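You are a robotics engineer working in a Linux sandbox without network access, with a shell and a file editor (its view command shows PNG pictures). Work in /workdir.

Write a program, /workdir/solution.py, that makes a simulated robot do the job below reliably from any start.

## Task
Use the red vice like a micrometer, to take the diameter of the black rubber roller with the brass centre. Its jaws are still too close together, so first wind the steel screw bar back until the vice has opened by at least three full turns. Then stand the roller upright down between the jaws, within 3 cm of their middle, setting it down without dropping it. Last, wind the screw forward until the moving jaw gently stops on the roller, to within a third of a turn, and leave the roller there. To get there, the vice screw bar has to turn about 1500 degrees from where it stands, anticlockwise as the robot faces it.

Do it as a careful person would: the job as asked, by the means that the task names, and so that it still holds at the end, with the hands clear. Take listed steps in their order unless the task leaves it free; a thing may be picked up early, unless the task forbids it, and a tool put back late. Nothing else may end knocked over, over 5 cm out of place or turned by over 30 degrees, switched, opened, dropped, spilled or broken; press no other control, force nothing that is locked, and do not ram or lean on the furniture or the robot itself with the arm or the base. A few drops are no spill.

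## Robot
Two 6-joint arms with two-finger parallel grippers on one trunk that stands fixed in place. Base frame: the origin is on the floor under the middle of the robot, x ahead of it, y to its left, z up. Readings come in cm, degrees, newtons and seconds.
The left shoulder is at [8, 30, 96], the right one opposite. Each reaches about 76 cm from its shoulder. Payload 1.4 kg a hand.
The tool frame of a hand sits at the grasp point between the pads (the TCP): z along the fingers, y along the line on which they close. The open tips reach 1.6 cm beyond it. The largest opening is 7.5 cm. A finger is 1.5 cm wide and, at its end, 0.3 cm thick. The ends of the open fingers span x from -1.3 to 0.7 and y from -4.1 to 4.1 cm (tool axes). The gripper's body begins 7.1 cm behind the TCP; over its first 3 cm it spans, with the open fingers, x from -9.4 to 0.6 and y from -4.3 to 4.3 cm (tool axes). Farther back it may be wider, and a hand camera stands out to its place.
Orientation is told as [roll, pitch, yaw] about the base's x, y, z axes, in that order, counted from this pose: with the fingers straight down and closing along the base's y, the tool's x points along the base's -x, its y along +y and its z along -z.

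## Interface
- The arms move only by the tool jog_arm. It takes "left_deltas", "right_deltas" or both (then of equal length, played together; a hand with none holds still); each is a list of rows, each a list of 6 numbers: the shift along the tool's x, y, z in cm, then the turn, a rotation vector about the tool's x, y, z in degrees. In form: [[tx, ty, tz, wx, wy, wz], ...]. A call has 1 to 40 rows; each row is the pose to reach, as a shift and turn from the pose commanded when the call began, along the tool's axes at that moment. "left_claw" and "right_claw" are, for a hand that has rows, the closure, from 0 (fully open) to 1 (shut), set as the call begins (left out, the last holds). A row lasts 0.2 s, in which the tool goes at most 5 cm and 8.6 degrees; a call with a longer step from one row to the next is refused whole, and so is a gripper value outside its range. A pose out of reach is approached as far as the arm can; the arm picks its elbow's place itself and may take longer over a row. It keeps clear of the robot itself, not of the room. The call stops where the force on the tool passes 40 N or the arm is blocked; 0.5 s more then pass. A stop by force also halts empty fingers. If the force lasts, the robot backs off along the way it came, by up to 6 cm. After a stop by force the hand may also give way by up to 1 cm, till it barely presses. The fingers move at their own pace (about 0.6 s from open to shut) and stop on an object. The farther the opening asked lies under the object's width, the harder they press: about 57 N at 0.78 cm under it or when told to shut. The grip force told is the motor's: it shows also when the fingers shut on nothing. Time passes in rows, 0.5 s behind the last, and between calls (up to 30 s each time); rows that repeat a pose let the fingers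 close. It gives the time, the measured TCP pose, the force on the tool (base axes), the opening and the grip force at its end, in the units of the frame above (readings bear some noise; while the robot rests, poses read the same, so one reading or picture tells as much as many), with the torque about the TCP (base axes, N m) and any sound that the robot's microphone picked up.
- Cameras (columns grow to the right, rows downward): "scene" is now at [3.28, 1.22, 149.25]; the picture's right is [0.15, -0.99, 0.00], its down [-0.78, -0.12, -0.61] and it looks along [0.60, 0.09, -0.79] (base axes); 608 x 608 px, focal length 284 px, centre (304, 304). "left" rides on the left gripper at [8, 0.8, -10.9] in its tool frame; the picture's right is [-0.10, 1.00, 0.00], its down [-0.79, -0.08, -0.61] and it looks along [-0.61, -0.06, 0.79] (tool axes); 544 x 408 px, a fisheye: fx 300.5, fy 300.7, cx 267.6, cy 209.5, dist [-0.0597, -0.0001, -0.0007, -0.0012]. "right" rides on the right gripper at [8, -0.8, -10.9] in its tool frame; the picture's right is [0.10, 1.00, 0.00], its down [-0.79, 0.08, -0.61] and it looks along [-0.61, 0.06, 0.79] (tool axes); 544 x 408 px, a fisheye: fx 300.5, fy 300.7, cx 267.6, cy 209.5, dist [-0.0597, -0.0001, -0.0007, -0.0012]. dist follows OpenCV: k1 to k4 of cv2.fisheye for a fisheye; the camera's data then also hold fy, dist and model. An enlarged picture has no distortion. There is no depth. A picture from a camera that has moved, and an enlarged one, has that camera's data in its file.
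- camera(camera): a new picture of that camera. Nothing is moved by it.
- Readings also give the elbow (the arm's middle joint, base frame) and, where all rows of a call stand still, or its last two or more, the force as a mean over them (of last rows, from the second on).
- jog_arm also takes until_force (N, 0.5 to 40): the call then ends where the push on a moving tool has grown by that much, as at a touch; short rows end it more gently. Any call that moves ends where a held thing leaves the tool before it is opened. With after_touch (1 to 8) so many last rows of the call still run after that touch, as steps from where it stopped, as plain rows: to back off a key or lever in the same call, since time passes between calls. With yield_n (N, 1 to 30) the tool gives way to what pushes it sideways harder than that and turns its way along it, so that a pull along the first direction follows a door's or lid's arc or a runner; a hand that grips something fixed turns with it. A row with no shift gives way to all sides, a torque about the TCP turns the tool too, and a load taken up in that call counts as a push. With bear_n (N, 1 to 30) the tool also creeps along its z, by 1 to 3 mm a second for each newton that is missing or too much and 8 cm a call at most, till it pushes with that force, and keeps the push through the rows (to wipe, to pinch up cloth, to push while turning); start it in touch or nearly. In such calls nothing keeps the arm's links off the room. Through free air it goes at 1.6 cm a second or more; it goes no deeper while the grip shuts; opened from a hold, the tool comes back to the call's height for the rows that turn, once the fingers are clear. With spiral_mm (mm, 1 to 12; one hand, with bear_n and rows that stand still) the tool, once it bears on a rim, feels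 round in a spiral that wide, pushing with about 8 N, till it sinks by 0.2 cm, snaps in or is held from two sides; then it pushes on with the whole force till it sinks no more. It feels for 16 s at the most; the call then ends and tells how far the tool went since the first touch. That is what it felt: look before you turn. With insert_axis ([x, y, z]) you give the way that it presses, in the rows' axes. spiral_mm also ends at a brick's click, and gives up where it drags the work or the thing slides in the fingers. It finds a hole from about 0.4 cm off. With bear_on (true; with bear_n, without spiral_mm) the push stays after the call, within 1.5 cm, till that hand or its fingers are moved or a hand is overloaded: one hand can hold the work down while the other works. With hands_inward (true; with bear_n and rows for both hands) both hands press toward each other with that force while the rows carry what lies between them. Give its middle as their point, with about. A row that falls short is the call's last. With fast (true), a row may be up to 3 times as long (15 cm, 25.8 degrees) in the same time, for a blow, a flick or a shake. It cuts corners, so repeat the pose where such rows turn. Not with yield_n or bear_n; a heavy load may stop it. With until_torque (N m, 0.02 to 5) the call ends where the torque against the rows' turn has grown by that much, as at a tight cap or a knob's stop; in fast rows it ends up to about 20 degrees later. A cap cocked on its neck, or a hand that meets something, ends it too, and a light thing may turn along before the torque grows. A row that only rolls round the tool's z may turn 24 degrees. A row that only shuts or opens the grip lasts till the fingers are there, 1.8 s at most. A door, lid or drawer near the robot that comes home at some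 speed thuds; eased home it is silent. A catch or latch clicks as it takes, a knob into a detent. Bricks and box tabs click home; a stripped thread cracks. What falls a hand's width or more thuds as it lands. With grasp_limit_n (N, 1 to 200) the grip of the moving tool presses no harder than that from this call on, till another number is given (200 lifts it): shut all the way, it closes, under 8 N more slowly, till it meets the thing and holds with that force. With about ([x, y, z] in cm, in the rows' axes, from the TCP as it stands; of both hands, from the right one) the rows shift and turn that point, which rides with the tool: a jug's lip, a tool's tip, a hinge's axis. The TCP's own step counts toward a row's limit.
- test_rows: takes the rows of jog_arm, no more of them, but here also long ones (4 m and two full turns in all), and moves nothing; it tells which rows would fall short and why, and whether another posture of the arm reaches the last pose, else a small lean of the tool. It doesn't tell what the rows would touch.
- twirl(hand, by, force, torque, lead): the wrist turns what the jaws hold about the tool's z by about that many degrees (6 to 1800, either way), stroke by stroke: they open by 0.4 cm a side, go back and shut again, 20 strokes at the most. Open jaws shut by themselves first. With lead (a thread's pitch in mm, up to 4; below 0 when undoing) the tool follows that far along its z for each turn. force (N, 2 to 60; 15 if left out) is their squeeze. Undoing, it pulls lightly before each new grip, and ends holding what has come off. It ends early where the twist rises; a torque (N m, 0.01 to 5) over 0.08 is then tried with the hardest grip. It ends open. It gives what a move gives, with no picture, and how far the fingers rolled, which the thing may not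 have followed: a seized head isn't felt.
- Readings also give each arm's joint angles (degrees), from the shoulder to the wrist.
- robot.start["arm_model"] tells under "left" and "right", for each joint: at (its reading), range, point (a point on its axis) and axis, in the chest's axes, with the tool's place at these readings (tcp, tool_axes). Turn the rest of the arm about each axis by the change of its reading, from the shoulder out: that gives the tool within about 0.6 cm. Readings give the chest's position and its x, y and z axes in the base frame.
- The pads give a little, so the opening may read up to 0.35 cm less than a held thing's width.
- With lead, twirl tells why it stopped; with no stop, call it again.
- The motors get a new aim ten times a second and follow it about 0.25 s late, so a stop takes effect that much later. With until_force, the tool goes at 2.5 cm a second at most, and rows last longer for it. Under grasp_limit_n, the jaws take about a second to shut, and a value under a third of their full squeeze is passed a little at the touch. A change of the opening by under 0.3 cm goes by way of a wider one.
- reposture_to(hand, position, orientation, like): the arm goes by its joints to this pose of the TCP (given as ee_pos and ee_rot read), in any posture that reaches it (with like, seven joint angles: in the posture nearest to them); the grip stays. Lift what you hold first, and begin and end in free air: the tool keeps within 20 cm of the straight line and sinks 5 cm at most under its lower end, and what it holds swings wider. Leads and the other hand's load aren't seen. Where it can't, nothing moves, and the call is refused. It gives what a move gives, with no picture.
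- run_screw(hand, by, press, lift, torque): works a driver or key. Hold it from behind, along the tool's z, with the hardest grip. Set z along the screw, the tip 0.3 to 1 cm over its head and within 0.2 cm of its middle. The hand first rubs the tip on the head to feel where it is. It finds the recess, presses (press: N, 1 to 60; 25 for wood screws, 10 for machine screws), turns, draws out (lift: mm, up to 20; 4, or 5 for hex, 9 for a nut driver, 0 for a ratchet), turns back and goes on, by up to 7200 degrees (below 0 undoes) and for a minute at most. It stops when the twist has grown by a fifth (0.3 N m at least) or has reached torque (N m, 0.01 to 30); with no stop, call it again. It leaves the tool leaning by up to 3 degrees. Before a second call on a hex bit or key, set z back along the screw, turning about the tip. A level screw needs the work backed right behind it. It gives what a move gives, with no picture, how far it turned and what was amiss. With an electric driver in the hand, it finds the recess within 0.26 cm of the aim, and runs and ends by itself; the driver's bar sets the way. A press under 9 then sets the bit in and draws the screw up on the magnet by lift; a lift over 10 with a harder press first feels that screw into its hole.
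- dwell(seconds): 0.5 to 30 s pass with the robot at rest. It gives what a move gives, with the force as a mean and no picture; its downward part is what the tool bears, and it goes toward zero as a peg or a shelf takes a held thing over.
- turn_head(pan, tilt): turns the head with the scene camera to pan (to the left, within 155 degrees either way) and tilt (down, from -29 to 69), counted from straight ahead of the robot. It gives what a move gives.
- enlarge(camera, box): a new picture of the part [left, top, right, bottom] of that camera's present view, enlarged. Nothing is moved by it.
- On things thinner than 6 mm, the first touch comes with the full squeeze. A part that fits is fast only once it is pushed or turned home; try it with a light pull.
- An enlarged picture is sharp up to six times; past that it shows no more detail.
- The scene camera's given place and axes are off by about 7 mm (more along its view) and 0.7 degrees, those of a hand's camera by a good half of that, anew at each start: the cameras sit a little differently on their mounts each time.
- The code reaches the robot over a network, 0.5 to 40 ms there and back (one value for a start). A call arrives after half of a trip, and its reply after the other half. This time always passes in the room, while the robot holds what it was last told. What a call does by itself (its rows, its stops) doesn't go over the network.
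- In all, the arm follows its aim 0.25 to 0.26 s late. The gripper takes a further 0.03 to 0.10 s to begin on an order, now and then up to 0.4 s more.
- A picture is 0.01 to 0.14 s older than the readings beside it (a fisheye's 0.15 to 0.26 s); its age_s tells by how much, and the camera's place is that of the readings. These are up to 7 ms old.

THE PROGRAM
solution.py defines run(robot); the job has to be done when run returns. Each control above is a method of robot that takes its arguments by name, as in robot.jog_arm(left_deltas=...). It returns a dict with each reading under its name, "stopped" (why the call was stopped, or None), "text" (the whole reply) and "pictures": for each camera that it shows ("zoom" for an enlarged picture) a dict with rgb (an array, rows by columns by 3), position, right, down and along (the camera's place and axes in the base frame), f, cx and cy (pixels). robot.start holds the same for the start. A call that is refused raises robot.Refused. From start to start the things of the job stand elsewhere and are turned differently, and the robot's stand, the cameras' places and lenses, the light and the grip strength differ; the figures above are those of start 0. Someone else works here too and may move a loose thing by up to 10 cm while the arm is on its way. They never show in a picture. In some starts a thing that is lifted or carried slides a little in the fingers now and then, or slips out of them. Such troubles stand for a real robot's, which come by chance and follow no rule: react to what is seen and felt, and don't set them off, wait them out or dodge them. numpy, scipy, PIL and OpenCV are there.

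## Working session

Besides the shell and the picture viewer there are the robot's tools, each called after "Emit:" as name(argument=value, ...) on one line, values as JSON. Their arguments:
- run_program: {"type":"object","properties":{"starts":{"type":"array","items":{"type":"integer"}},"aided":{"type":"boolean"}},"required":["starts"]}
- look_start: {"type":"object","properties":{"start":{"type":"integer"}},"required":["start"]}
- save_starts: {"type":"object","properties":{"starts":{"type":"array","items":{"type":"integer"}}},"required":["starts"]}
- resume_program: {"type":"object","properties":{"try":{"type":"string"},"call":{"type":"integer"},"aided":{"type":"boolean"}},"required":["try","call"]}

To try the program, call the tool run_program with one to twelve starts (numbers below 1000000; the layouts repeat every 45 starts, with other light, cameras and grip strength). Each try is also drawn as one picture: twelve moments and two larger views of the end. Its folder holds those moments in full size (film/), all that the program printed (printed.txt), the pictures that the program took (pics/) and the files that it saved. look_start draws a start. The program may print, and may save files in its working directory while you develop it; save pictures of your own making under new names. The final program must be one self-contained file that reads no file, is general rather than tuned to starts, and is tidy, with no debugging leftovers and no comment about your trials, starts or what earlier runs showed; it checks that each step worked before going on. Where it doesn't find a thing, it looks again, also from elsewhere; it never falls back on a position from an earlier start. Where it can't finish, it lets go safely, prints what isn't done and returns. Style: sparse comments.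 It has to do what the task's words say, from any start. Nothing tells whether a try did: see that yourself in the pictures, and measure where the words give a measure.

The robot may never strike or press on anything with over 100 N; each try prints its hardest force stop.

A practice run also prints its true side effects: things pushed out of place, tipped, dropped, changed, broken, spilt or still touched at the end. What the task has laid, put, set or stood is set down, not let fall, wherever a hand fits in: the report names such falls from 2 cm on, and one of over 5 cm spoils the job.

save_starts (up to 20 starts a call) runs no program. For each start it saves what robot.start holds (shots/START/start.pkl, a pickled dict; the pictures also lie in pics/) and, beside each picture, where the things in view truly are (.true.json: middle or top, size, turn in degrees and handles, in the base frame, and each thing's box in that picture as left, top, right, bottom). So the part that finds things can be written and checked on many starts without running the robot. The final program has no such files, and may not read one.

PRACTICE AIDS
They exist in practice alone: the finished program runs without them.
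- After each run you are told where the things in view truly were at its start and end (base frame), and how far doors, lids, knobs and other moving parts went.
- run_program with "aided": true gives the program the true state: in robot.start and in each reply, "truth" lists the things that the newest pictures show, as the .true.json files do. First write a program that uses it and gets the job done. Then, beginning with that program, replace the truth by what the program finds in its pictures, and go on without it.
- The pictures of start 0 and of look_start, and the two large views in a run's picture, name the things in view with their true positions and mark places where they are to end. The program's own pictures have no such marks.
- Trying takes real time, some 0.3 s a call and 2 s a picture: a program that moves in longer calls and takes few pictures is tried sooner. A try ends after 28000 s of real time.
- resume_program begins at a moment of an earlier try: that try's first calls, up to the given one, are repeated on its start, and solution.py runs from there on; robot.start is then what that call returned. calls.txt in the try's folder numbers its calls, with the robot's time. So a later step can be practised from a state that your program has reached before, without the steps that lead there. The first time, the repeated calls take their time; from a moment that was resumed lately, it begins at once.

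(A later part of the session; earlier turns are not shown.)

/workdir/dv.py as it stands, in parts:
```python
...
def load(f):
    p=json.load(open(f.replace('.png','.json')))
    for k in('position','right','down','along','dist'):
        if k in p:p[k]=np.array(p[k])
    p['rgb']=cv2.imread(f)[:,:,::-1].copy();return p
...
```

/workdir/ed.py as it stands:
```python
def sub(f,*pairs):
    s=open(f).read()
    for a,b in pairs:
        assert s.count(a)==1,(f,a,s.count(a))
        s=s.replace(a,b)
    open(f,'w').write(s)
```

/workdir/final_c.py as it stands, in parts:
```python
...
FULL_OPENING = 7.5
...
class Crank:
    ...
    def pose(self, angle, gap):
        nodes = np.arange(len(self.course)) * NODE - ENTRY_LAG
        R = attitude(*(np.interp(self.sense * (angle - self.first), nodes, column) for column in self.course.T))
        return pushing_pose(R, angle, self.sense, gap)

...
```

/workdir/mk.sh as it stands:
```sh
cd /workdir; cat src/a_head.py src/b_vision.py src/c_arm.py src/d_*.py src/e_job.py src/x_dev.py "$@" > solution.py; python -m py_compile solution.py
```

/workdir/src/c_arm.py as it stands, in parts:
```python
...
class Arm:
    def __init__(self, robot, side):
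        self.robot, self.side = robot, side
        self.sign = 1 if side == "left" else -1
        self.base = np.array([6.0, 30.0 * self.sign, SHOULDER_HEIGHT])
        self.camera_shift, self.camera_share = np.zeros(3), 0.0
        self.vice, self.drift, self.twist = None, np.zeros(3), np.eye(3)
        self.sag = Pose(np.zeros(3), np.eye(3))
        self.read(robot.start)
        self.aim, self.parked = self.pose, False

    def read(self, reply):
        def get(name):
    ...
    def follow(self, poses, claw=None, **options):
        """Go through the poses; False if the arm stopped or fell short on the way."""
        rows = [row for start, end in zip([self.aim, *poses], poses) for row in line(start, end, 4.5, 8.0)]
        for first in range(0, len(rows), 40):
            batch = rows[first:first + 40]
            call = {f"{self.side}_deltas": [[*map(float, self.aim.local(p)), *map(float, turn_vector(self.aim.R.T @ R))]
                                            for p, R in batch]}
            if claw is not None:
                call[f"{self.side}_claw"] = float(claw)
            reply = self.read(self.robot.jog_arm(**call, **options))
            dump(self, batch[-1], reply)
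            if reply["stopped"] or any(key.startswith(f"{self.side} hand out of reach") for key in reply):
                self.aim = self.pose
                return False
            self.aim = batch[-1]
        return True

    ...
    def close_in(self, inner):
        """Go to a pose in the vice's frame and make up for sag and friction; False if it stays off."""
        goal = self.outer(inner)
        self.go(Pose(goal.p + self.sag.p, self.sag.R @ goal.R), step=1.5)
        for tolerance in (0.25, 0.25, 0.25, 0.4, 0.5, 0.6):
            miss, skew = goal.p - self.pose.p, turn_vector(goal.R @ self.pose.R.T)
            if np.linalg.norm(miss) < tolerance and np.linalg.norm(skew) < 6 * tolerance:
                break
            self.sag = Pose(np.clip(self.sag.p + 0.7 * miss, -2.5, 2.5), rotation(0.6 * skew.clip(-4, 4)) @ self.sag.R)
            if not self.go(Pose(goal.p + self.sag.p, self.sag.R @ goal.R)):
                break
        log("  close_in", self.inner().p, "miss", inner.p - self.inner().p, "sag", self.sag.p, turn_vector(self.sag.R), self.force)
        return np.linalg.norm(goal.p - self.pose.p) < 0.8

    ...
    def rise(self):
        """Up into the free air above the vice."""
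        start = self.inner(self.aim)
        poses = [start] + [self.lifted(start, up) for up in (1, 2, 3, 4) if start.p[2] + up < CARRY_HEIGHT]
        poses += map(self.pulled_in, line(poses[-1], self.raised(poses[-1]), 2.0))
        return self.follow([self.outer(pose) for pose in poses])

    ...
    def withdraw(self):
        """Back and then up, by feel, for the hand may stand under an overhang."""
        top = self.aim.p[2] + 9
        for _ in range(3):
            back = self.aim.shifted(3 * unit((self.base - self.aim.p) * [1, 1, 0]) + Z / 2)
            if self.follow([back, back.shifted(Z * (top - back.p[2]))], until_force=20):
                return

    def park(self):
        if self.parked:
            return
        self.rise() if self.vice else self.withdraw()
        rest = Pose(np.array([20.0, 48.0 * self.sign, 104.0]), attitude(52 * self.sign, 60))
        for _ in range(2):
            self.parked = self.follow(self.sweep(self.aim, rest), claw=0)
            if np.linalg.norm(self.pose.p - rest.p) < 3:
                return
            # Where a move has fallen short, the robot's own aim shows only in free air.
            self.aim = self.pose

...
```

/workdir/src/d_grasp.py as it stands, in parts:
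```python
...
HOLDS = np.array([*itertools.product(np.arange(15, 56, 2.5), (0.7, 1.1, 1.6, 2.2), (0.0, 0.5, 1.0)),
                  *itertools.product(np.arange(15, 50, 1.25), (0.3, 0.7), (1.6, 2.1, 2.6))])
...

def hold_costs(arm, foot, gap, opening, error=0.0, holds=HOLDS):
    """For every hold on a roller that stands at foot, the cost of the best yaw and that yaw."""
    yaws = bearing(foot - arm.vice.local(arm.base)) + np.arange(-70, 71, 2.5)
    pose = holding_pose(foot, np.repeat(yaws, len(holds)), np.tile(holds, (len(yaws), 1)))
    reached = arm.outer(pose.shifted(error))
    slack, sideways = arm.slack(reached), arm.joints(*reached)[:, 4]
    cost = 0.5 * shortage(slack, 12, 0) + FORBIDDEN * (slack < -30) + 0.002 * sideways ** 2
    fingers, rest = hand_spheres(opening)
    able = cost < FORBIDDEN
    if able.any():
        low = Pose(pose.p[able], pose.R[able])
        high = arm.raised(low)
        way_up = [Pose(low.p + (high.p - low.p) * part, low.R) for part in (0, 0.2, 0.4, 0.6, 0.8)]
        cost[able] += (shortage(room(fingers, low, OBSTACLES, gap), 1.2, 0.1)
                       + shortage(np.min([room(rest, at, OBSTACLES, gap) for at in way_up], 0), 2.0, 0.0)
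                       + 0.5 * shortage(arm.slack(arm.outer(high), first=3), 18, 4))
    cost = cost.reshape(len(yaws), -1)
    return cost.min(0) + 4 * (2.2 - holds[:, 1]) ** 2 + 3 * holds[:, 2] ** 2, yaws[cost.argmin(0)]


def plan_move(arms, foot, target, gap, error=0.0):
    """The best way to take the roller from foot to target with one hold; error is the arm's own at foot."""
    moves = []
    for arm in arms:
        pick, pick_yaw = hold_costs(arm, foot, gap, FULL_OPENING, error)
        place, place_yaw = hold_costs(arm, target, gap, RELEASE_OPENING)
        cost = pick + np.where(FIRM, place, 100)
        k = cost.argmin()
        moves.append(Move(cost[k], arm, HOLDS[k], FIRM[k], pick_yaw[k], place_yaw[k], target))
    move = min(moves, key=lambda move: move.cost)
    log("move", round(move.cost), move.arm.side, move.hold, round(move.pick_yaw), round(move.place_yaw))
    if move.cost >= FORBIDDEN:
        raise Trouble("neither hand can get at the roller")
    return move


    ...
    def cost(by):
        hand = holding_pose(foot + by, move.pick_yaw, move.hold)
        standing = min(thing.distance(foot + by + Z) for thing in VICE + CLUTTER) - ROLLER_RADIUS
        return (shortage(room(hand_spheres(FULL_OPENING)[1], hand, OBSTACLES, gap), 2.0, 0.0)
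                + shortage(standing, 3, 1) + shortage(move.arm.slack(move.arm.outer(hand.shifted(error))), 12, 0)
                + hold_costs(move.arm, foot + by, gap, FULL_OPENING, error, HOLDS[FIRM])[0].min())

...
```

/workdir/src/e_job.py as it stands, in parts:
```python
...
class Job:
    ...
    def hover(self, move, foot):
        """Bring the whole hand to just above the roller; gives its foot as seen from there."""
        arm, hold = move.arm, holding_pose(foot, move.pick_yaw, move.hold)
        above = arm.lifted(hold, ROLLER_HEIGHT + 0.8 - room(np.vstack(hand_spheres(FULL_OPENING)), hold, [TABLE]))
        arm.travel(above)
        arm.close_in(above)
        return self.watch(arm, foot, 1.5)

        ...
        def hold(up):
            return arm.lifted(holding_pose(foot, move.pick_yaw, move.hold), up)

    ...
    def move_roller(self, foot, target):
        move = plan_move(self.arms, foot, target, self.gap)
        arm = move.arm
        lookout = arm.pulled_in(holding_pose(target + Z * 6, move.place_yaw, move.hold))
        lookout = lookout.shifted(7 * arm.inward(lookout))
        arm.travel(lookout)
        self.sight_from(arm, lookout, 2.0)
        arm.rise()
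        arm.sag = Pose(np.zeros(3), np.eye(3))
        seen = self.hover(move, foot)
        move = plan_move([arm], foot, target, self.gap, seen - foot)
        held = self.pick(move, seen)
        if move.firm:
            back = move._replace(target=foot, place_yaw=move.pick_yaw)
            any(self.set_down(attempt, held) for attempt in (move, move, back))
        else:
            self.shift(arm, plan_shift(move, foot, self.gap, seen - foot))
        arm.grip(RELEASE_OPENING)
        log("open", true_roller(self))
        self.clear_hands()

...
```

```bash
cd /workdir && python - <<'E'
from ed import sub
sub('src/c_arm.py',
('''        self.aim, self.parked = self.pose, False

''','''        self.aim, self.parked, self.stopped = self.pose, False, False

'''),
('''            if reply["stopped"] or any(key''','''            self.stopped = bool(reply["stopped"])
            if self.stopped or any(key'''),
('''            if np.linalg.norm(miss) < tolerance and np.linalg.norm(skew) < 6 * tolerance:
''','''            if self.stopped or np.linalg.norm(miss) < tolerance and np.linalg.norm(skew) < 6 * tolerance:
'''),
('''        self.rise() if self.vice else self.withdraw()
''','''        if self.vice:
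            self.rise()
        if self.stopped or not self.vice:
            self.withdraw()
'''),
('''            if np.linalg.norm(self.pose.p - rest.p) < 3:
''','''            if self.stopped or np.linalg.norm(self.pose.p - rest.p) < 3:
'''))
sub('src/d_grasp.py',
('''def hold_costs(arm, foot, gap, opening, error=0.0, holds=HOLDS):
''','''def hold_costs(arm, foot, gap, opening, error=0.0, holds=HOLDS, present_yaw=None):
'''),
('''    cost = cost.reshape(len(yaws), -1)
''','''    cost = cost.reshape(len(yaws), -1)
    if present_yaw is not None:
        cost += 0.3 * np.abs(yaws - present_yaw)[:, None]
'''),
('''def plan_move(arms, foot, target, gap, error=0.0):
''','''def plan_move(arms, foot, target, gap, error=0.0, present_yaw=None):
'''),
('''hold_costs(arm, foot, gap, FULL_OPENING, error)
''','''hold_costs(arm, foot, gap, FULL_OPENING, error, present_yaw=present_yaw)
'''))
sub('src/e_job.py',
('''        move = plan_move([arm], foot, target, self.gap, seen - foot)
''','''        first, move = move, plan_move([arm], foot, target, self.gap, seen - foot, move.pick_yaw)
        if np.hypot(move.pick_yaw - first.pick_yaw, move.hold[0] - first.hold[0]) > 12:
            arm.rise()
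            seen = self.hover(move, foot)
'''))
E
sh mk.sh; python - <<'E'
import glob,json,numpy as np
L={}
for d in glob.glob('/workdir/shots/*'):
    n=int(d.split('/')[-1])
    for f in glob.glob(d+'/pics/*.true.json'):
        for t in json.load(open(f))['things']:
            if t['name']=='vice screw bar': L[n%45]=round(np.degrees(np.arctan2(-t['axis'][1],-t['axis'][0])))
for y in set(L.values()): print(y,sorted(k for k in L if L[k]==y))
E
```

```text
0 [6, 17, 18, 24, 30, 34, 40]
-45 [14, 15, 21]
45 [0, 1, 2, 3, 4, 5, 7, 8, 9, 10, 11, 12, 13, 16, 19, 20, 22, 23, 25, 26, 27, 28, 29, 31, 32, 33, 35, 36, 37, 38, 39, 41, 42, 43, 44]
```

```bash
cd /workdir && grep -c STOPPED runs/02[6-8]*/log.txt | grep -v ':0'; sed -i 's/cost += 0.3 \* np.abs(yaws - present_yaw)/cost += -0.1 * np.abs(yaws - present_yaw)/' solution.py && grep -n 'yaws - present_yaw' solution.py
```

```text
934:        cost += -0.1 * np.abs(yaws - present_yaw)[:, None]
```

Emit:
run_program(starts=[1245], aided=true)

```text
start 1245: the program ran to its end; ended at 582 s after 458 calls; force stops 0; side effects: none; picture: runs/036_start1245/film.png
truly, at the start (base frame, cm): vice screw bar middle [39.7, -24.0, 89.6], turned to 2880.0 degrees (shut 0.0, open 200.0); bumper roller middle [71.6, -20.5, 88.9], turned 103.0 degrees; vice jaw middle [47.2, -24.0, 92.0], slid to 4.8 (shut 0.0, open 8.0); drive shaft middle [65.2, 14.9, 86.2], turned -89.0 degrees; belt pulley middle [61.0, 58.8, 86.3], turned -93.0 degrees; drive shaft middle [73.3, 15.1, 86.2], turned -86.0 degrees; runout gauge zero button middle [80.4, 38.7, 95.0], slid to -0.0 (shut 0.0, open 0.4)
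truly, at the end (base frame, cm): vice screw bar middle [39.5, -24.0, 89.6], turned to 3016.1 degrees (shut 0.0, open 200.0); bumper roller middle [49.2, -24.0, 95.1], turned 56.0 degrees; vice jaw middle [46.9, -24.0, 92.0], slid to 5.03 (shut 0.0, open 8.0)
truly, parts that move: vice screw bar turns from 0 (shut) to 200 (open) degrees: 2880 at the start, 2880 to 4324.1 on the way, 3016.1 at the end; vice jaw slides from 0 (shut) to 80 (open) mm: 48 at the start, 48 to 72.1 on the way, 50.3 at the end; runout gauge zero button slides from 0 (shut) to 4 (open) mm: -0 at the start, -0 to -0 on the way, -0 at the end; demagnetiser hold button slides from 0 (shut) to 4 (open) mm: -0 at the start, -0 to -0 on the way, -0 at the end; air press left button slides from 0 (shut) to 4 (open) mm: -0 at the start, -0 to -0 on the way, -0 at the end
The vice reads 5.2 cm on the roller.
```

```bash
cd /workdir && cp final_c.py solution.py; grep -n 'STOPPED\|TROUBLE\|NOTE\|^move\|^roller\|^watch\|^gripped\|^shift\|^open' runs/036_start1245/log.txt | cut -c1-170
```

```text
141:roller [19.43  3.5  -4.63] [-0.1  -0.22 -0.  ] [19.54  3.5  -4.6 ] tilt 0
142:move 20 right [25.   1.6  0.5] -34 -1
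147:watch [ 0.63 -0.17  0.23] [ 0.08 -0.46  0.  ] 0.89 49 hand [15.16  6.48  8.52] [19.54  3.5  -4.6 ] tilt 0
148:move 26 right [25.   1.1  0. ] 44 4
151:watch [ 0.35  0.07 -0.04] [ 0.16  0.04 -0.  ] 0.77 33 hand [17.87  2.29  8.63] [19.54  3.5  -4.6 ] tilt 0
154:watch [-0.17  0.22  0.05] [-0.61  0.67  0.  ] 1.0 55 hand [19.44  3.28  4.86] [19.54  3.5  -4.6 ] tilt 0
157:watch [-0.05 -0.09 -0.06] [-0.06  0.13  0.  ] 0.95 61 hand [19.67  3.93  2.03] [19.54  3.5  -4.6 ] tilt 0
159:gripped 5.03 [ 5.95 -0.05  2.74] [19.54  3.5  -4.5 ] tilt 0
185:open [-3.46  0.    1.6 ] tilt 0
194:roller [-2.98 -0.19  1.58] [-0.19  0.03  0.  ] [-3.46  0.    1.6 ] tilt 0
393:roller [-2.72  0.07  1.59] [-0.06  0.01  0.  ] [-2.86  0.    1.6 ] tilt 0
```

```bash
cd /workdir && python mkfinal.py && cp solution.py final_d.py && diff final_c.py final_d.py
```

```text
unused ['_', '__init__', 'run']
undefined {'trouble'} unused imports set()
long [] lines 1316
573c573
<         self.aim, self.parked = self.pose, False
---
>         self.aim, self.parked, self.stopped = self.pose, False, False
683c683,684
<             if reply["stopped"] or any(key.startswith(f"{self.side} hand out of reach") for key in reply):
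---
>             self.stopped = bool(reply["stopped"])
>             if self.stopped or any(key.startswith(f"{self.side} hand out of reach") for key in reply):
698c699
<             if np.linalg.norm(miss) < tolerance and np.linalg.norm(skew) < 6 * tolerance:
---
>             if self.stopped or np.linalg.norm(miss) < tolerance and np.linalg.norm(skew) < 6 * tolerance:
749c750,753
<         self.rise() if self.vice else self.withdraw()
---
>         if self.vice:
>             self.rise()
>         if self.stopped or not self.vice:
>             self.withdraw()
753c757
<             if np.linalg.norm(self.pose.p - rest.p) < 3:
---
>             if self.stopped or np.linalg.norm(self.pose.p - rest.p) < 3:
908c912
< def hold_costs(arm, foot, gap, opening, error=0.0, holds=HOLDS):
---
> def hold_costs(arm, foot, gap, opening, error=0.0, holds=HOLDS, present_yaw=None):
924a929,930
>     if present_yaw is not None:
>         cost += 0.3 * np.abs(yaws - present_yaw)[:, None]
928c934
< def plan_move(arms, foot, target, gap, error=0.0):
---
> def plan_move(arms, foot, target, gap, error=0.0, present_yaw=None):
932c938
<         pick, pick_yaw = hold_costs(arm, foot, gap, FULL_OPENING, error)
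---
>         pick, pick_yaw = hold_costs(arm, foot, gap, FULL_OPENING, error, present_yaw=present_yaw)
1269c1275,1278
<         move = plan_move([arm], foot, target, self.gap, seen - foot)
---
>         first, move = move, plan_move([arm], foot, target, self.gap, seen - foot, move.pick_yaw)
>         if np.hypot(move.pick_yaw - first.pick_yaw, move.hold[0] - first.hold[0]) > 12:
>             arm.rise()
>             seen = self.hover(move, foot)
```

Emit:
run_program(starts=[1266,1277,1278,1284,1290,1294,1300,1311,1335,1322,1329,1339])

```text
start 1266: the program ran to its end; ended at 604 s after 487 calls; force stops 0; side effects: none; picture: runs/037_start1266/film.png
truly, at the start (base frame, cm): vice screw bar middle [39.7, -24.0, 89.6], turned to 2880.0 degrees (shut 0.0, open 200.0); bumper roller middle [77.8, -20.3, 88.9], turned -161.0 degrees; vice jaw middle [47.2, -24.0, 92.0], slid to 4.8 (shut 0.0, open 8.0); belt pulley middle [61.0, 58.8, 86.3], turned -93.0 degrees; drive shaft middle [74.1, 14.9, 86.2], turned -89.0 degrees; runout gauge zero button middle [80.4, 38.7, 95.0], slid to -0.0 (shut 0.0, open 0.4)
truly, at the end (base frame, cm): vice screw bar middle [39.5, -24.0, 89.6], turned to 3014.4 degrees (shut 0.0, open 200.0); bumper roller middle [49.2, -24.1, 95.1], turned -144.0 degrees; vice jaw middle [46.9, -24.0, 92.0], slid to 5.02 (shut 0.0, open 8.0)
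truly, parts that move: vice screw bar turns from 0 (shut) to 200 (open) degrees: 2880 at the start, 2880 to 4323.2 on the way, 3014.4 at the end; vice jaw slides from 0 (shut) to 80 (open) mm: 48 at the start, 48 to 72.1 on the way, 50.2 at the end; runout gauge zero button slides from 0 (shut) to 4 (open) mm: -0 at the start, -0 to -0 on the way, -0 at the end; demagnetiser hold button slides from 0 (shut) to 4 (open) mm: -0 at the start, -0 to -0 on the way, -0 at the end; air press left button slides from 0 (shut) to 4 (open) mm: -0 at the start, -0 to -0 on the way, -0 at the end
The vice reads 5.2 cm on the roller.

start 1277: the program ran to its end; ended at 595 s after 482 calls; force stops 0; side effects: none; picture: runs/037_start1277/film.png
truly, at the start (base frame, cm): vice screw bar middle [39.7, -24.0, 89.6], turned to 2880.0 degrees (shut 0.0, open 200.0); bumper roller middle [77.4, -16.7, 88.9], turned 20.0 degrees; vice jaw middle [47.2, -24.0, 92.0], slid to 4.8 (shut 0.0, open 8.0); drive shaft middle [66.3, 14.9, 86.2], turned -89.0 degrees; belt pulley middle [61.0, 58.8, 86.3], turned -93.0 degrees; drive shaft middle [74.5, 15.1, 86.2], turned -86.0 degrees; runout gauge zero button middle [80.4, 38.7, 95.0], slid to -0.0 (shut 0.0, open 0.4)
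truly, at the end (base frame, cm): vice screw bar middle [39.5, -24.0, 89.6], turned to 3014.5 degrees (shut 0.0, open 200.0); bumper roller middle [49.2, -24.0, 95.1], turned 34.0 degrees; vice jaw middle [46.9, -24.0, 92.0], slid to 5.02 (shut 0.0, open 8.0)
truly, parts that move: vice screw bar turns from 0 (shut) to 200 (open) degrees: 2880 at the start, 2880 to 4318.6 on the way, 3014.5 at the end; vice jaw slides from 0 (shut) to 80 (open) mm: 48 at the start, 48 to 72 on the way, 50.2 at the end; runout gauge zero button slides from 0 (shut) to 4 (open) mm: -0 at the start, -0 to -0 on the way, -0 at the end; pressed-in bush slides from 0 (shut) to 10 (open) mm: 0 at the start, 0 to 0 on the way, 0 at the end; demagnetiser hold button slides from 0 (shut) to 4 (open) mm: -0 at the start, -0 to -0 on the way, -0 at the end; air press left button slides from 0 (shut) to 4 (open) mm: -0 at the start, -0 to -0 on the way, -0 at the end
The vice reads 5.2 cm on the roller.

start 1278: the program ran to its end; ended at 589 s after 465 calls; force stops 0; side effects: none; picture: runs/037_start1278/film.png
truly, at the start (base frame, cm): vice screw bar middle [39.7, -24.0, 89.6], turned to 2880.0 degrees (shut 0.0, open 200.0); bumper roller middle [69.2, -19.7, 88.9], turned 83.0 degrees; vice jaw middle [47.2, -24.0, 92.0], slid to 4.8 (shut 0.0, open 8.0); drive shaft middle [70.6, 14.9, 86.2], turned -89.0 degrees; belt pulley middle [61.0, 58.8, 86.3], turned -93.0 degrees; drive shaft middle [78.7, 15.1, 86.2], turned -86.0 degrees; runout gauge zero button middle [80.4, 38.7, 95.0], slid to -0.0 (shut 0.0, open 0.4)
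truly, at the end (base frame, cm): vice screw bar middle [39.5, -24.0, 89.6], turned to 3009.6 degrees (shut 0.0, open 200.0); bumper roller middle [49.2, -24.0, 95.1], turned 124.0 degrees; vice jaw middle [46.9, -24.0, 92.0], slid to 5.02 (shut 0.0, open 8.0)
truly, parts that move: vice screw bar turns from 0 (shut) to 200 (open) degrees: 2880 at the start, 2880 to 4317.6 on the way, 3009.6 at the end; vice jaw slides from 0 (shut) to 80 (open) mm: 48 at the start, 48 to 72 on the way, 50.2 at the end; runout gauge zero button slides from 0 (shut) to 4 (open) mm: -0 at the start, -0 to -0 on the way, -0 at the end; demagnetiser hold button slides from 0 (shut) to 4 (open) mm: -0 at the start, -0 to -0 on the way, -0 at the end; air press left button slides from 0 (shut) to 4 (open) mm: -0 at the start, -0 to -0 on the way, -0 at the end
The vice reads 5.2 cm on the roller.

start 1284: the program ran to its end; ended at 598 s after 442 calls; force stops 0; side effects: none; picture: runs/037_start1284/film.png
truly, at the start (base frame, cm): vice screw bar middle [39.7, -29.0, 89.6], turned to 2880.0 degrees (shut 0.0, open 200.0); bumper roller middle [70.1, -27.2, 88.9], turned 87.0 degrees; vice jaw middle [47.2, -29.0, 92.0], slid to 4.8 (shut 0.0, open 8.0); belt pulley middle [61.0, 53.8, 86.3], turned -93.0 degrees; drive shaft middle [65.8, 9.9, 86.2], turned -89.0 degrees; drive shaft middle [73.9, 10.1, 86.2], turned -86.0 degrees; bushed bracket middle [59.0, -74.7, 86.7], turned -86.0 degrees; runout gauge zero button middle [80.4, 33.7, 95.0], slid to -0.0 (shut 0.0, open 0.4); pressed-in bush middle [59.0, -75.0, 87.7], slid to 0.0 (shut 0.0, open 1.0); belt pulley middle [60.8, 65.9, 86.3], turned -87.0 degrees
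truly, at the end (base frame, cm): vice screw bar middle [39.5, -29.0, 89.6], turned to 3011.6 degrees (shut 0.0, open 200.0); bumper roller middle [49.2, -28.9, 95.1], turned 126.0 degrees; vice jaw middle [46.9, -29.0, 92.0], slid to 5.02 (shut 0.0, open 8.0)
truly, parts that move: vice screw bar turns from 0 (shut) to 200 (open) degrees: 2880 at the start, 2880 to 4319.6 on the way, 3011.6 at the end; vice jaw slides from 0 (shut) to 80 (open) mm: 48 at the start, 48 to 72 on the way, 50.2 at the end; runout gauge zero button slides from 0 (shut) to 4 (open) mm: -0 at the start, -0 to -0 on the way, -0 at the end; pressed-in bush slides from 0 (shut) to 10 (open) mm: 0 at the start, 0 to 0 on the way, 0 at the end; demagnetiser hold button slides from 0 (shut) to 4 (open) mm: -0 at the start, -0 to -0 on the way, -0 at the end; air press left button slides from 0 (shut) to 4 (open) mm: -0 at the start, -0 to -0 on the way, -0 at the end
The vice reads 5.2 cm on the roller.

start 1290: the program ran to its end; ended at 569 s after 429 calls; force stops 0; side effects: none; picture: runs/037_start1290/film.png
truly, at the start (base frame, cm): vice screw bar middle [39.7, -24.0, 89.6], turned to 2880.0 degrees (shut 0.0, open 200.0); bumper roller middle [71.6, -20.5, 88.9], turned 103.0 degrees; vice jaw middle [47.2, -24.0, 92.0], slid to 4.8 (shut 0.0, open 8.0); drive shaft middle [65.2, 14.9, 86.2], turned -89.0 degrees; belt pulley middle [61.0, 58.8, 86.3], turned -93.0 degrees; drive shaft middle [73.3, 15.1, 86.2], turned -86.0 degrees; runout gauge zero button middle [80.4, 38.7, 95.0], slid to -0.0 (shut 0.0, open 0.4)
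truly, at the end (base frame, cm): vice screw bar middle [39.5, -24.0, 89.6], turned to 3015.8 degrees (shut 0.0, open 200.0); bumper roller middle [49.3, -24.0, 95.1], turned 136.0 degrees; vice jaw middle [46.9, -24.0, 92.0], slid to 5.03 (shut 0.0, open 8.0)
truly, parts that move: vice screw bar turns from 0 (shut) to 200 (open) degrees: 2880 at the start, 2880 to 4319.4 on the way, 3015.8 at the end; vice jaw slides from 0 (shut) to 80 (open) mm: 48 at the start, 48 to 72 on the way, 50.3 at the end; runout gauge zero button slides from 0 (shut) to 4 (open) mm: -0 at the start, -0 to -0 on the way, -0 at the end; demagnetiser hold button slides from 0 (shut) to 4 (open) mm: -0 at the start, -0 to -0 on the way, -0 at the end; air press left button slides from 0 (shut) to 4 (open) mm: -0 at the start, -0 to -0 on the way, -0 at the end
The vice reads 5.2 cm on the roller.

start 1294: the program ran to its end; ended at 573 s after 441 calls; force stops 0; side effects: none; picture: runs/037_start1294/film.png
truly, at the start (base frame, cm): vice screw bar middle [39.7, -29.0, 89.6], turned to 2880.0 degrees (shut 0.0, open 200.0); bumper roller middle [70.0, -24.9, 88.9], turned 101.0 degrees; vice jaw middle [47.2, -29.0, 92.0], slid to 4.8 (shut 0.0, open 8.0); belt pulley middle [61.0, 53.8, 86.3], turned -93.0 degrees; drive shaft middle [62.1, 5.8, 86.2], turned -89.0 degrees; drive shaft middle [70.2, 6.0, 86.2], turned -86.0 degrees; bushed bracket middle [59.0, -74.7, 86.7], turned -86.0 degrees; runout gauge zero button middle [80.4, 33.7, 95.0], slid to -0.0 (shut 0.0, open 0.4); pressed-in bush middle [59.0, -75.0, 87.7], slid to 0.0 (shut 0.0, open 1.0); belt pulley middle [60.8, 65.9, 86.3], turned -87.0 degrees
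truly, at the end (base frame, cm): vice screw bar middle [39.5, -29.0, 89.6], turned to 3014.6 degrees (shut 0.0, open 200.0); bumper roller middle [49.3, -28.8, 95.1], turned 135.0 degrees; vice jaw middle [46.9, -29.0, 92.0], slid to 5.02 (shut 0.0, open 8.0); belt pulley middle [61.0, 53.8, 86.3], turned -93.0 degrees
truly, parts that move: vice screw bar turns from 0 (shut) to 200 (open) degrees: 2880 at the start, 2880 to 4321.3 on the way, 3014.6 at the end; vice jaw slides from 0 (shut) to 80 (open) mm: 48 at the start, 48 to 72 on the way, 50.2 at the end; runout gauge zero button slides from 0 (shut) to 4 (open) mm: -0 at the start, -0 to -0 on the way, -0 at the end; pressed-in bush slides from 0 (shut) to 10 (open) mm: 0 at the start, 0 to 0 on the way, 0 at the end; demagnetiser hold button slides from 0 (shut) to 4 (open) mm: -0 at the start, -0 to -0 on the way, -0 at the end; air press left button slides from 0 (shut) to 4 (open) mm: -0 at the start, -0 to -0 on the way, -0 at the end
The vice reads 5.2 cm on the roller.

start 1300: the program ran to its end; ended at 615 s after 437 calls; force stops 0; side effects: none; picture: runs/037_start1300/film.png
truly, at the start (base frame, cm): vice screw bar middle [39.7, -29.0, 89.6], turned to 2880.0 degrees (shut 0.0, open 200.0); bumper roller middle [69.8, -26.9, 88.9], turned -5.0 degrees; vice jaw middle [47.2, -29.0, 92.0], slid to 4.8 (shut 0.0, open 8.0); belt pulley middle [61.0, 53.8, 86.3], turned -93.0 degrees; drive shaft middle [66.4, 9.9, 86.2], turned -89.0 degrees; drive shaft middle [74.5, 10.1, 86.2], turned -86.0 degrees; runout gauge zero button middle [80.4, 33.7, 95.0], slid to -0.0 (shut 0.0, open 0.4); belt pulley middle [60.8, 65.9, 86.3], turned -87.0 degrees; bushed bracket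 middle [59.0, -74.7, 86.7], turned -86.0 degrees; pressed-in bush middle [59.0, -75.0, 87.7], slid to 0.0 (shut 0.0, open 1.0); runout gauge power switch middle [79.9, 49.3, 95.0], turned to 90.0 degrees (shut 0.0, open 90.0)
truly, at the end (base frame, cm): vice screw bar middle [39.5, -29.0, 89.6], turned to 3012.6 degrees (shut 0.0, open 200.0); bumper roller middle [49.2, -29.0, 95.1], turned -17.0 degrees; vice jaw middle [46.9, -29.0, 92.0], slid to 5.02 (shut 0.0, open 8.0); belt pulley middle [61.0, 53.8, 86.3], turned -93.0 degrees
truly, parts that move: vice screw bar turns from 0 (shut) to 200 (open) degrees: 2880 at the start, 2880 to 4329.4 on the way, 3012.6 at the end; vice jaw slides from 0 (shut) to 80 (open) mm: 48 at the start, 48 to 72.2 on the way, 50.2 at the end; runout gauge zero button slides from 0 (shut) to 4 (open) mm: -0 at the start, -0 to -0 on the way, -0 at the end; pressed-in bush slides from 0 (shut) to 10 (open) mm: 0 at the start, 0 to 0 on the way, 0 at the end; runout gauge power switch turns from 0 (shut) to 90 (open) degrees: 90 at the start, 90 to 90 on the way, 90 at the end; demagnetiser hold button slides from 0 (shut) to 4 (open) mm: -0 at the start, -0 to -0 on the way, -0 at the end; air press left button slides from 0 (shut) to 4 (open) mm: -0 at the start, -0 to -0 on the way, -0 at the end
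The vice reads 5.2 cm on the roller.

start 1311: the program ran to its end; ended at 623 s after 507 calls; force stops 0; side effects: none; picture: runs/037_start1311/film.png
truly, at the start (base frame, cm): vice screw bar middle [39.7, -24.0, 89.6], turned to 2880.0 degrees (shut 0.0, open 200.0); bumper roller middle [77.8, -20.3, 88.9], turned -161.0 degrees; vice jaw middle [47.2, -24.0, 92.0], slid to 4.8 (shut 0.0, open 8.0); belt pulley middle [61.0, 58.8, 86.3], turned -93.0 degrees; drive shaft middle [74.1, 14.9, 86.2], turned -89.0 degrees; runout gauge zero button middle [80.4, 38.7, 95.0], slid to -0.0 (shut 0.0, open 0.4); drive shaft middle [82.2, 15.1, 86.2], turned -86.0 degrees
truly, at the end (base frame, cm): vice screw bar middle [39.5, -24.0, 89.6], turned to 3011.6 degrees (shut 0.0, open 200.0); bumper roller middle [49.2, -23.8, 95.1], turned -146.0 degrees; vice jaw middle [46.9, -24.0, 92.0], slid to 5.02 (shut 0.0, open 8.0)
truly, parts that move: vice screw bar turns from 0 (shut) to 200 (open) degrees: 2880 at the start, 2880 to 4321.4 on the way, 3011.6 at the end; vice jaw slides from 0 (shut) to 80 (open) mm: 48 at the start, 48 to 72 on the way, 50.2 at the end; runout gauge zero button slides from 0 (shut) to 4 (open) mm: -0 at the start, -0 to -0 on the way, -0 at the end; pressed-in bush slides from 0 (shut) to 10 (open) mm: 0 at the start, 0 to 0 on the way, 0 at the end; demagnetiser hold button slides from 0 (shut) to 4 (open) mm: -0 at the start, -0 to -0 on the way, -0 at the end; air press left button slides from 0 (shut) to 4 (open) mm: -0 at the start, -0 to -0 on the way, -0 at the end
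The vice reads 5.2 cm on the roller.

start 1335: the program ran to its end; ended at 582 s after 453 calls; force stops 0; side effects: none; picture: runs/037_start1335/film.png
truly, at the start (base frame, cm): vice screw bar middle [39.7, -24.0, 89.6], turned to 2880.0 degrees (shut 0.0, open 200.0); bumper roller middle [71.6, -20.5, 88.9], turned 103.0 degrees; vice jaw middle [47.2, -24.0, 92.0], slid to 4.8 (shut 0.0, open 8.0); drive shaft middle [65.2, 14.9, 86.2], turned -89.0 degrees; belt pulley middle [61.0, 58.8, 86.3], turned -93.0 degrees; drive shaft middle [73.3, 15.1, 86.2], turned -86.0 degrees; runout gauge zero button middle [80.4, 38.7, 95.0], slid to -0.0 (shut 0.0, open 0.4)
truly, at the end (base frame, cm): vice screw bar middle [39.5, -24.0, 89.6], turned to 3012.7 degrees (shut 0.0, open 200.0); bumper roller middle [49.2, -24.0, 95.1], turned 146.0 degrees; vice jaw middle [46.9, -24.0, 92.0], slid to 5.02 (shut 0.0, open 8.0)
truly, parts that move: vice screw bar turns from 0 (shut) to 200 (open) degrees: 2880 at the start, 2880 to 4321.6 on the way, 3012.7 at the end; vice jaw slides from 0 (shut) to 80 (open) mm: 48 at the start, 48 to 72 on the way, 50.2 at the end; runout gauge zero button slides from 0 (shut) to 4 (open) mm: -0 at the start, -0 to -0 on the way, -0 at the end; demagnetiser hold button slides from 0 (shut) to 4 (open) mm: -0 at the start, -0 to -0 on the way, -0 at the end; air press left button slides from 0 (shut) to 4 (open) mm: -0 at the start, -0 to -0 on the way, -0 at the end; pressed-in bush slides from 0 (shut) to 10 (open) mm: 0 at the start, 0 to 0 on the way, 0 at the end
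The vice reads 5.2 cm on the roller.

start 1322: the program ran to its end; ended at 652 s after 491 calls; force stops 0; side effects: none; picture: runs/037_start1322/film.png
truly, at the start (base frame, cm): vice screw bar middle [39.7, -24.0, 89.6], turned to 2880.0 degrees (shut 0.0, open 200.0); bumper roller middle [77.4, -16.7, 88.9], turned 20.0 degrees; vice jaw middle [47.2, -24.0, 92.0], slid to 4.8 (shut 0.0, open 8.0); drive shaft middle [66.3, 14.9, 86.2], turned -89.0 degrees; belt pulley middle [61.0, 58.8, 86.3], turned -93.0 degrees; drive shaft middle [74.5, 15.1, 86.2], turned -86.0 degrees; runout gauge zero button middle [80.4, 38.7, 95.0], slid to -0.0 (shut 0.0, open 0.4)
truly, at the end (base frame, cm): vice screw bar middle [39.5, -24.0, 89.6], turned to 3010.3 degrees (shut 0.0, open 200.0); bumper roller middle [49.2, -24.0, 95.1], turned 34.0 degrees; vice jaw middle [46.9, -24.0, 92.0], slid to 5.02 (shut 0.0, open 8.0)
truly, parts that move: vice screw bar turns from 0 (shut) to 200 (open) degrees: 2880 at the start, 2880 to 4317.1 on the way, 3010.3 at the end; vice jaw slides from 0 (shut) to 80 (open) mm: 48 at the start, 48 to 72 on the way, 50.2 at the end; runout gauge zero button slides from 0 (shut) to 4 (open) mm: -0 at the start, -0 to -0 on the way, -0 at the end; pressed-in bush slides from 0 (shut) to 10 (open) mm: 0 at the start, 0 to 0 on the way, 0 at the end; demagnetiser hold button slides from 0 (shut) to 4 (open) mm: -0 at the start, -0 to -0 on the way, -0 at the end; air press left button slides from 0 (shut) to 4 (open) mm: -0 at the start, -0 to -0 on the way, -0 at the end
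The vice reads 5.2 cm on the roller.

start 1329: the program ran to its end; ended at 567 s after 466 calls; force stops 0; side effects: none; picture: runs/037_start1329/film.png
truly, at the start (base frame, cm): vice screw bar middle [39.7, -29.0, 89.6], turned to 2880.0 degrees (shut 0.0, open 200.0); bumper roller middle [70.1, -27.2, 88.9], turned 87.0 degrees; vice jaw middle [47.2, -29.0, 92.0], slid to 4.8 (shut 0.0, open 8.0); belt pulley middle [61.0, 53.8, 86.3], turned -93.0 degrees; drive shaft middle [65.8, 9.9, 86.2], turned -89.0 degrees; drive shaft middle [73.9, 10.1, 86.2], turned -86.0 degrees; bushed bracket middle [59.0, -74.7, 86.7], turned -86.0 degrees; runout gauge zero button middle [80.4, 33.7, 95.0], slid to -0.0 (shut 0.0, open 0.4); belt pulley middle [60.8, 65.9, 86.3], turned -87.0 degrees; pressed-in bush middle [59.0, -75.0, 87.7], slid to 0.0 (shut 0.0, open 1.0)
truly, at the end (base frame, cm): vice screw bar middle [39.5, -29.0, 89.6], turned to 3012.3 degrees (shut 0.0, open 200.0); bumper roller middle [49.2, -28.7, 95.1], turned 124.0 degrees; vice jaw middle [46.9, -29.0, 92.0], slid to 5.02 (shut 0.0, open 8.0)
truly, parts that move: vice screw bar turns from 0 (shut) to 200 (open) degrees: 2880 at the start, 2880 to 4320 on the way, 3012.3 at the end; vice jaw slides from 0 (shut) to 80 (open) mm: 48 at the start, 48 to 72 on the way, 50.2 at the end; runout gauge zero button slides from 0 (shut) to 4 (open) mm: -0 at the start, -0 to -0 on the way, -0 at the end; pressed-in bush slides from 0 (shut) to 10 (open) mm: 0 at the start, 0 to 0 on the way, 0 at the end; demagnetiser hold button slides from 0 (shut) to 4 (open) mm: -0 at the start, -0 to -0 on the way, -0 at the end; air press left button slides from 0 (shut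) to 4 (open) mm: -0 at the start, -0 to -0 on the way, -0 at the end
The vice reads 5.2 cm on the roller.

start 1339: the program ran to its end; ended at 593 s after 430 calls; force stops 0; side effects: none; picture: runs/037_start1339/film.png
truly, at the start (base frame, cm): vice screw bar middle [39.7, -29.0, 89.6], turned to 2880.0 degrees (shut 0.0, open 200.0); bumper roller middle [70.0, -24.9, 88.9], turned 101.0 degrees; vice jaw middle [47.2, -29.0, 92.0], slid to 4.8 (shut 0.0, open 8.0); belt pulley middle [61.0, 53.8, 86.3], turned -93.0 degrees; drive shaft middle [62.1, 5.8, 86.2], turned -89.0 degrees; drive shaft middle [70.2, 6.0, 86.2], turned -86.0 degrees; bushed bracket middle [59.0, -74.7, 86.7], turned -86.0 degrees; runout gauge zero button middle [80.4, 33.7, 95.0], slid to -0.0 (shut 0.0, open 0.4); belt pulley middle [60.8, 65.9, 86.3], turned -87.0 degrees; runout gauge power switch middle [79.9, 49.3, 95.0], turned to 90.0 degrees (shut 0.0, open 90.0)
truly, at the end (base frame, cm): vice screw bar middle [39.5, -29.0, 89.6], turned to 3014.0 degrees (shut 0.0, open 200.0); bumper roller middle [49.2, -29.0, 95.1], turned 142.0 degrees; vice jaw middle [46.9, -29.0, 92.0], slid to 5.02 (shut 0.0, open 8.0)
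truly, parts that move: vice screw bar turns from 0 (shut) to 200 (open) degrees: 2880 at the start, 2880 to 4324.9 on the way, 3014 at the end; vice jaw slides from 0 (shut) to 80 (open) mm: 48 at the start, 48 to 72.1 on the way, 50.2 at the end; runout gauge zero button slides from 0 (shut) to 4 (open) mm: -0 at the start, -0 to -0 on the way, -0 at the end; runout gauge power switch turns from 0 (shut) to 90 (open) degrees: 90 at the start, 90 to 90 on the way, 90 at the end; demagnetiser hold button slides from 0 (shut) to 4 (open) mm: -0 at the start, -0 to -0 on the way, -0 at the end; air press left button slides from 0 (shut) to 4 (open) mm: -0 at the start, -0 to -0 on the way, -0 at the end; pressed-in bush slides from 0 (shut) to 10 (open) mm: 0 at the start, 0 to 0 on the way, 0 at the end
The vice reads 5.2 cm on the roller.
```

```bash
cd /workdir && cmp solution.py final_d.py && cmp solution.py runs/037_start1339/solution.py && echo "solution.py = tested build" && ls runs | tail -3
```

```text
solution.py = tested build
037_start1329
037_start1335
037_start1339
```

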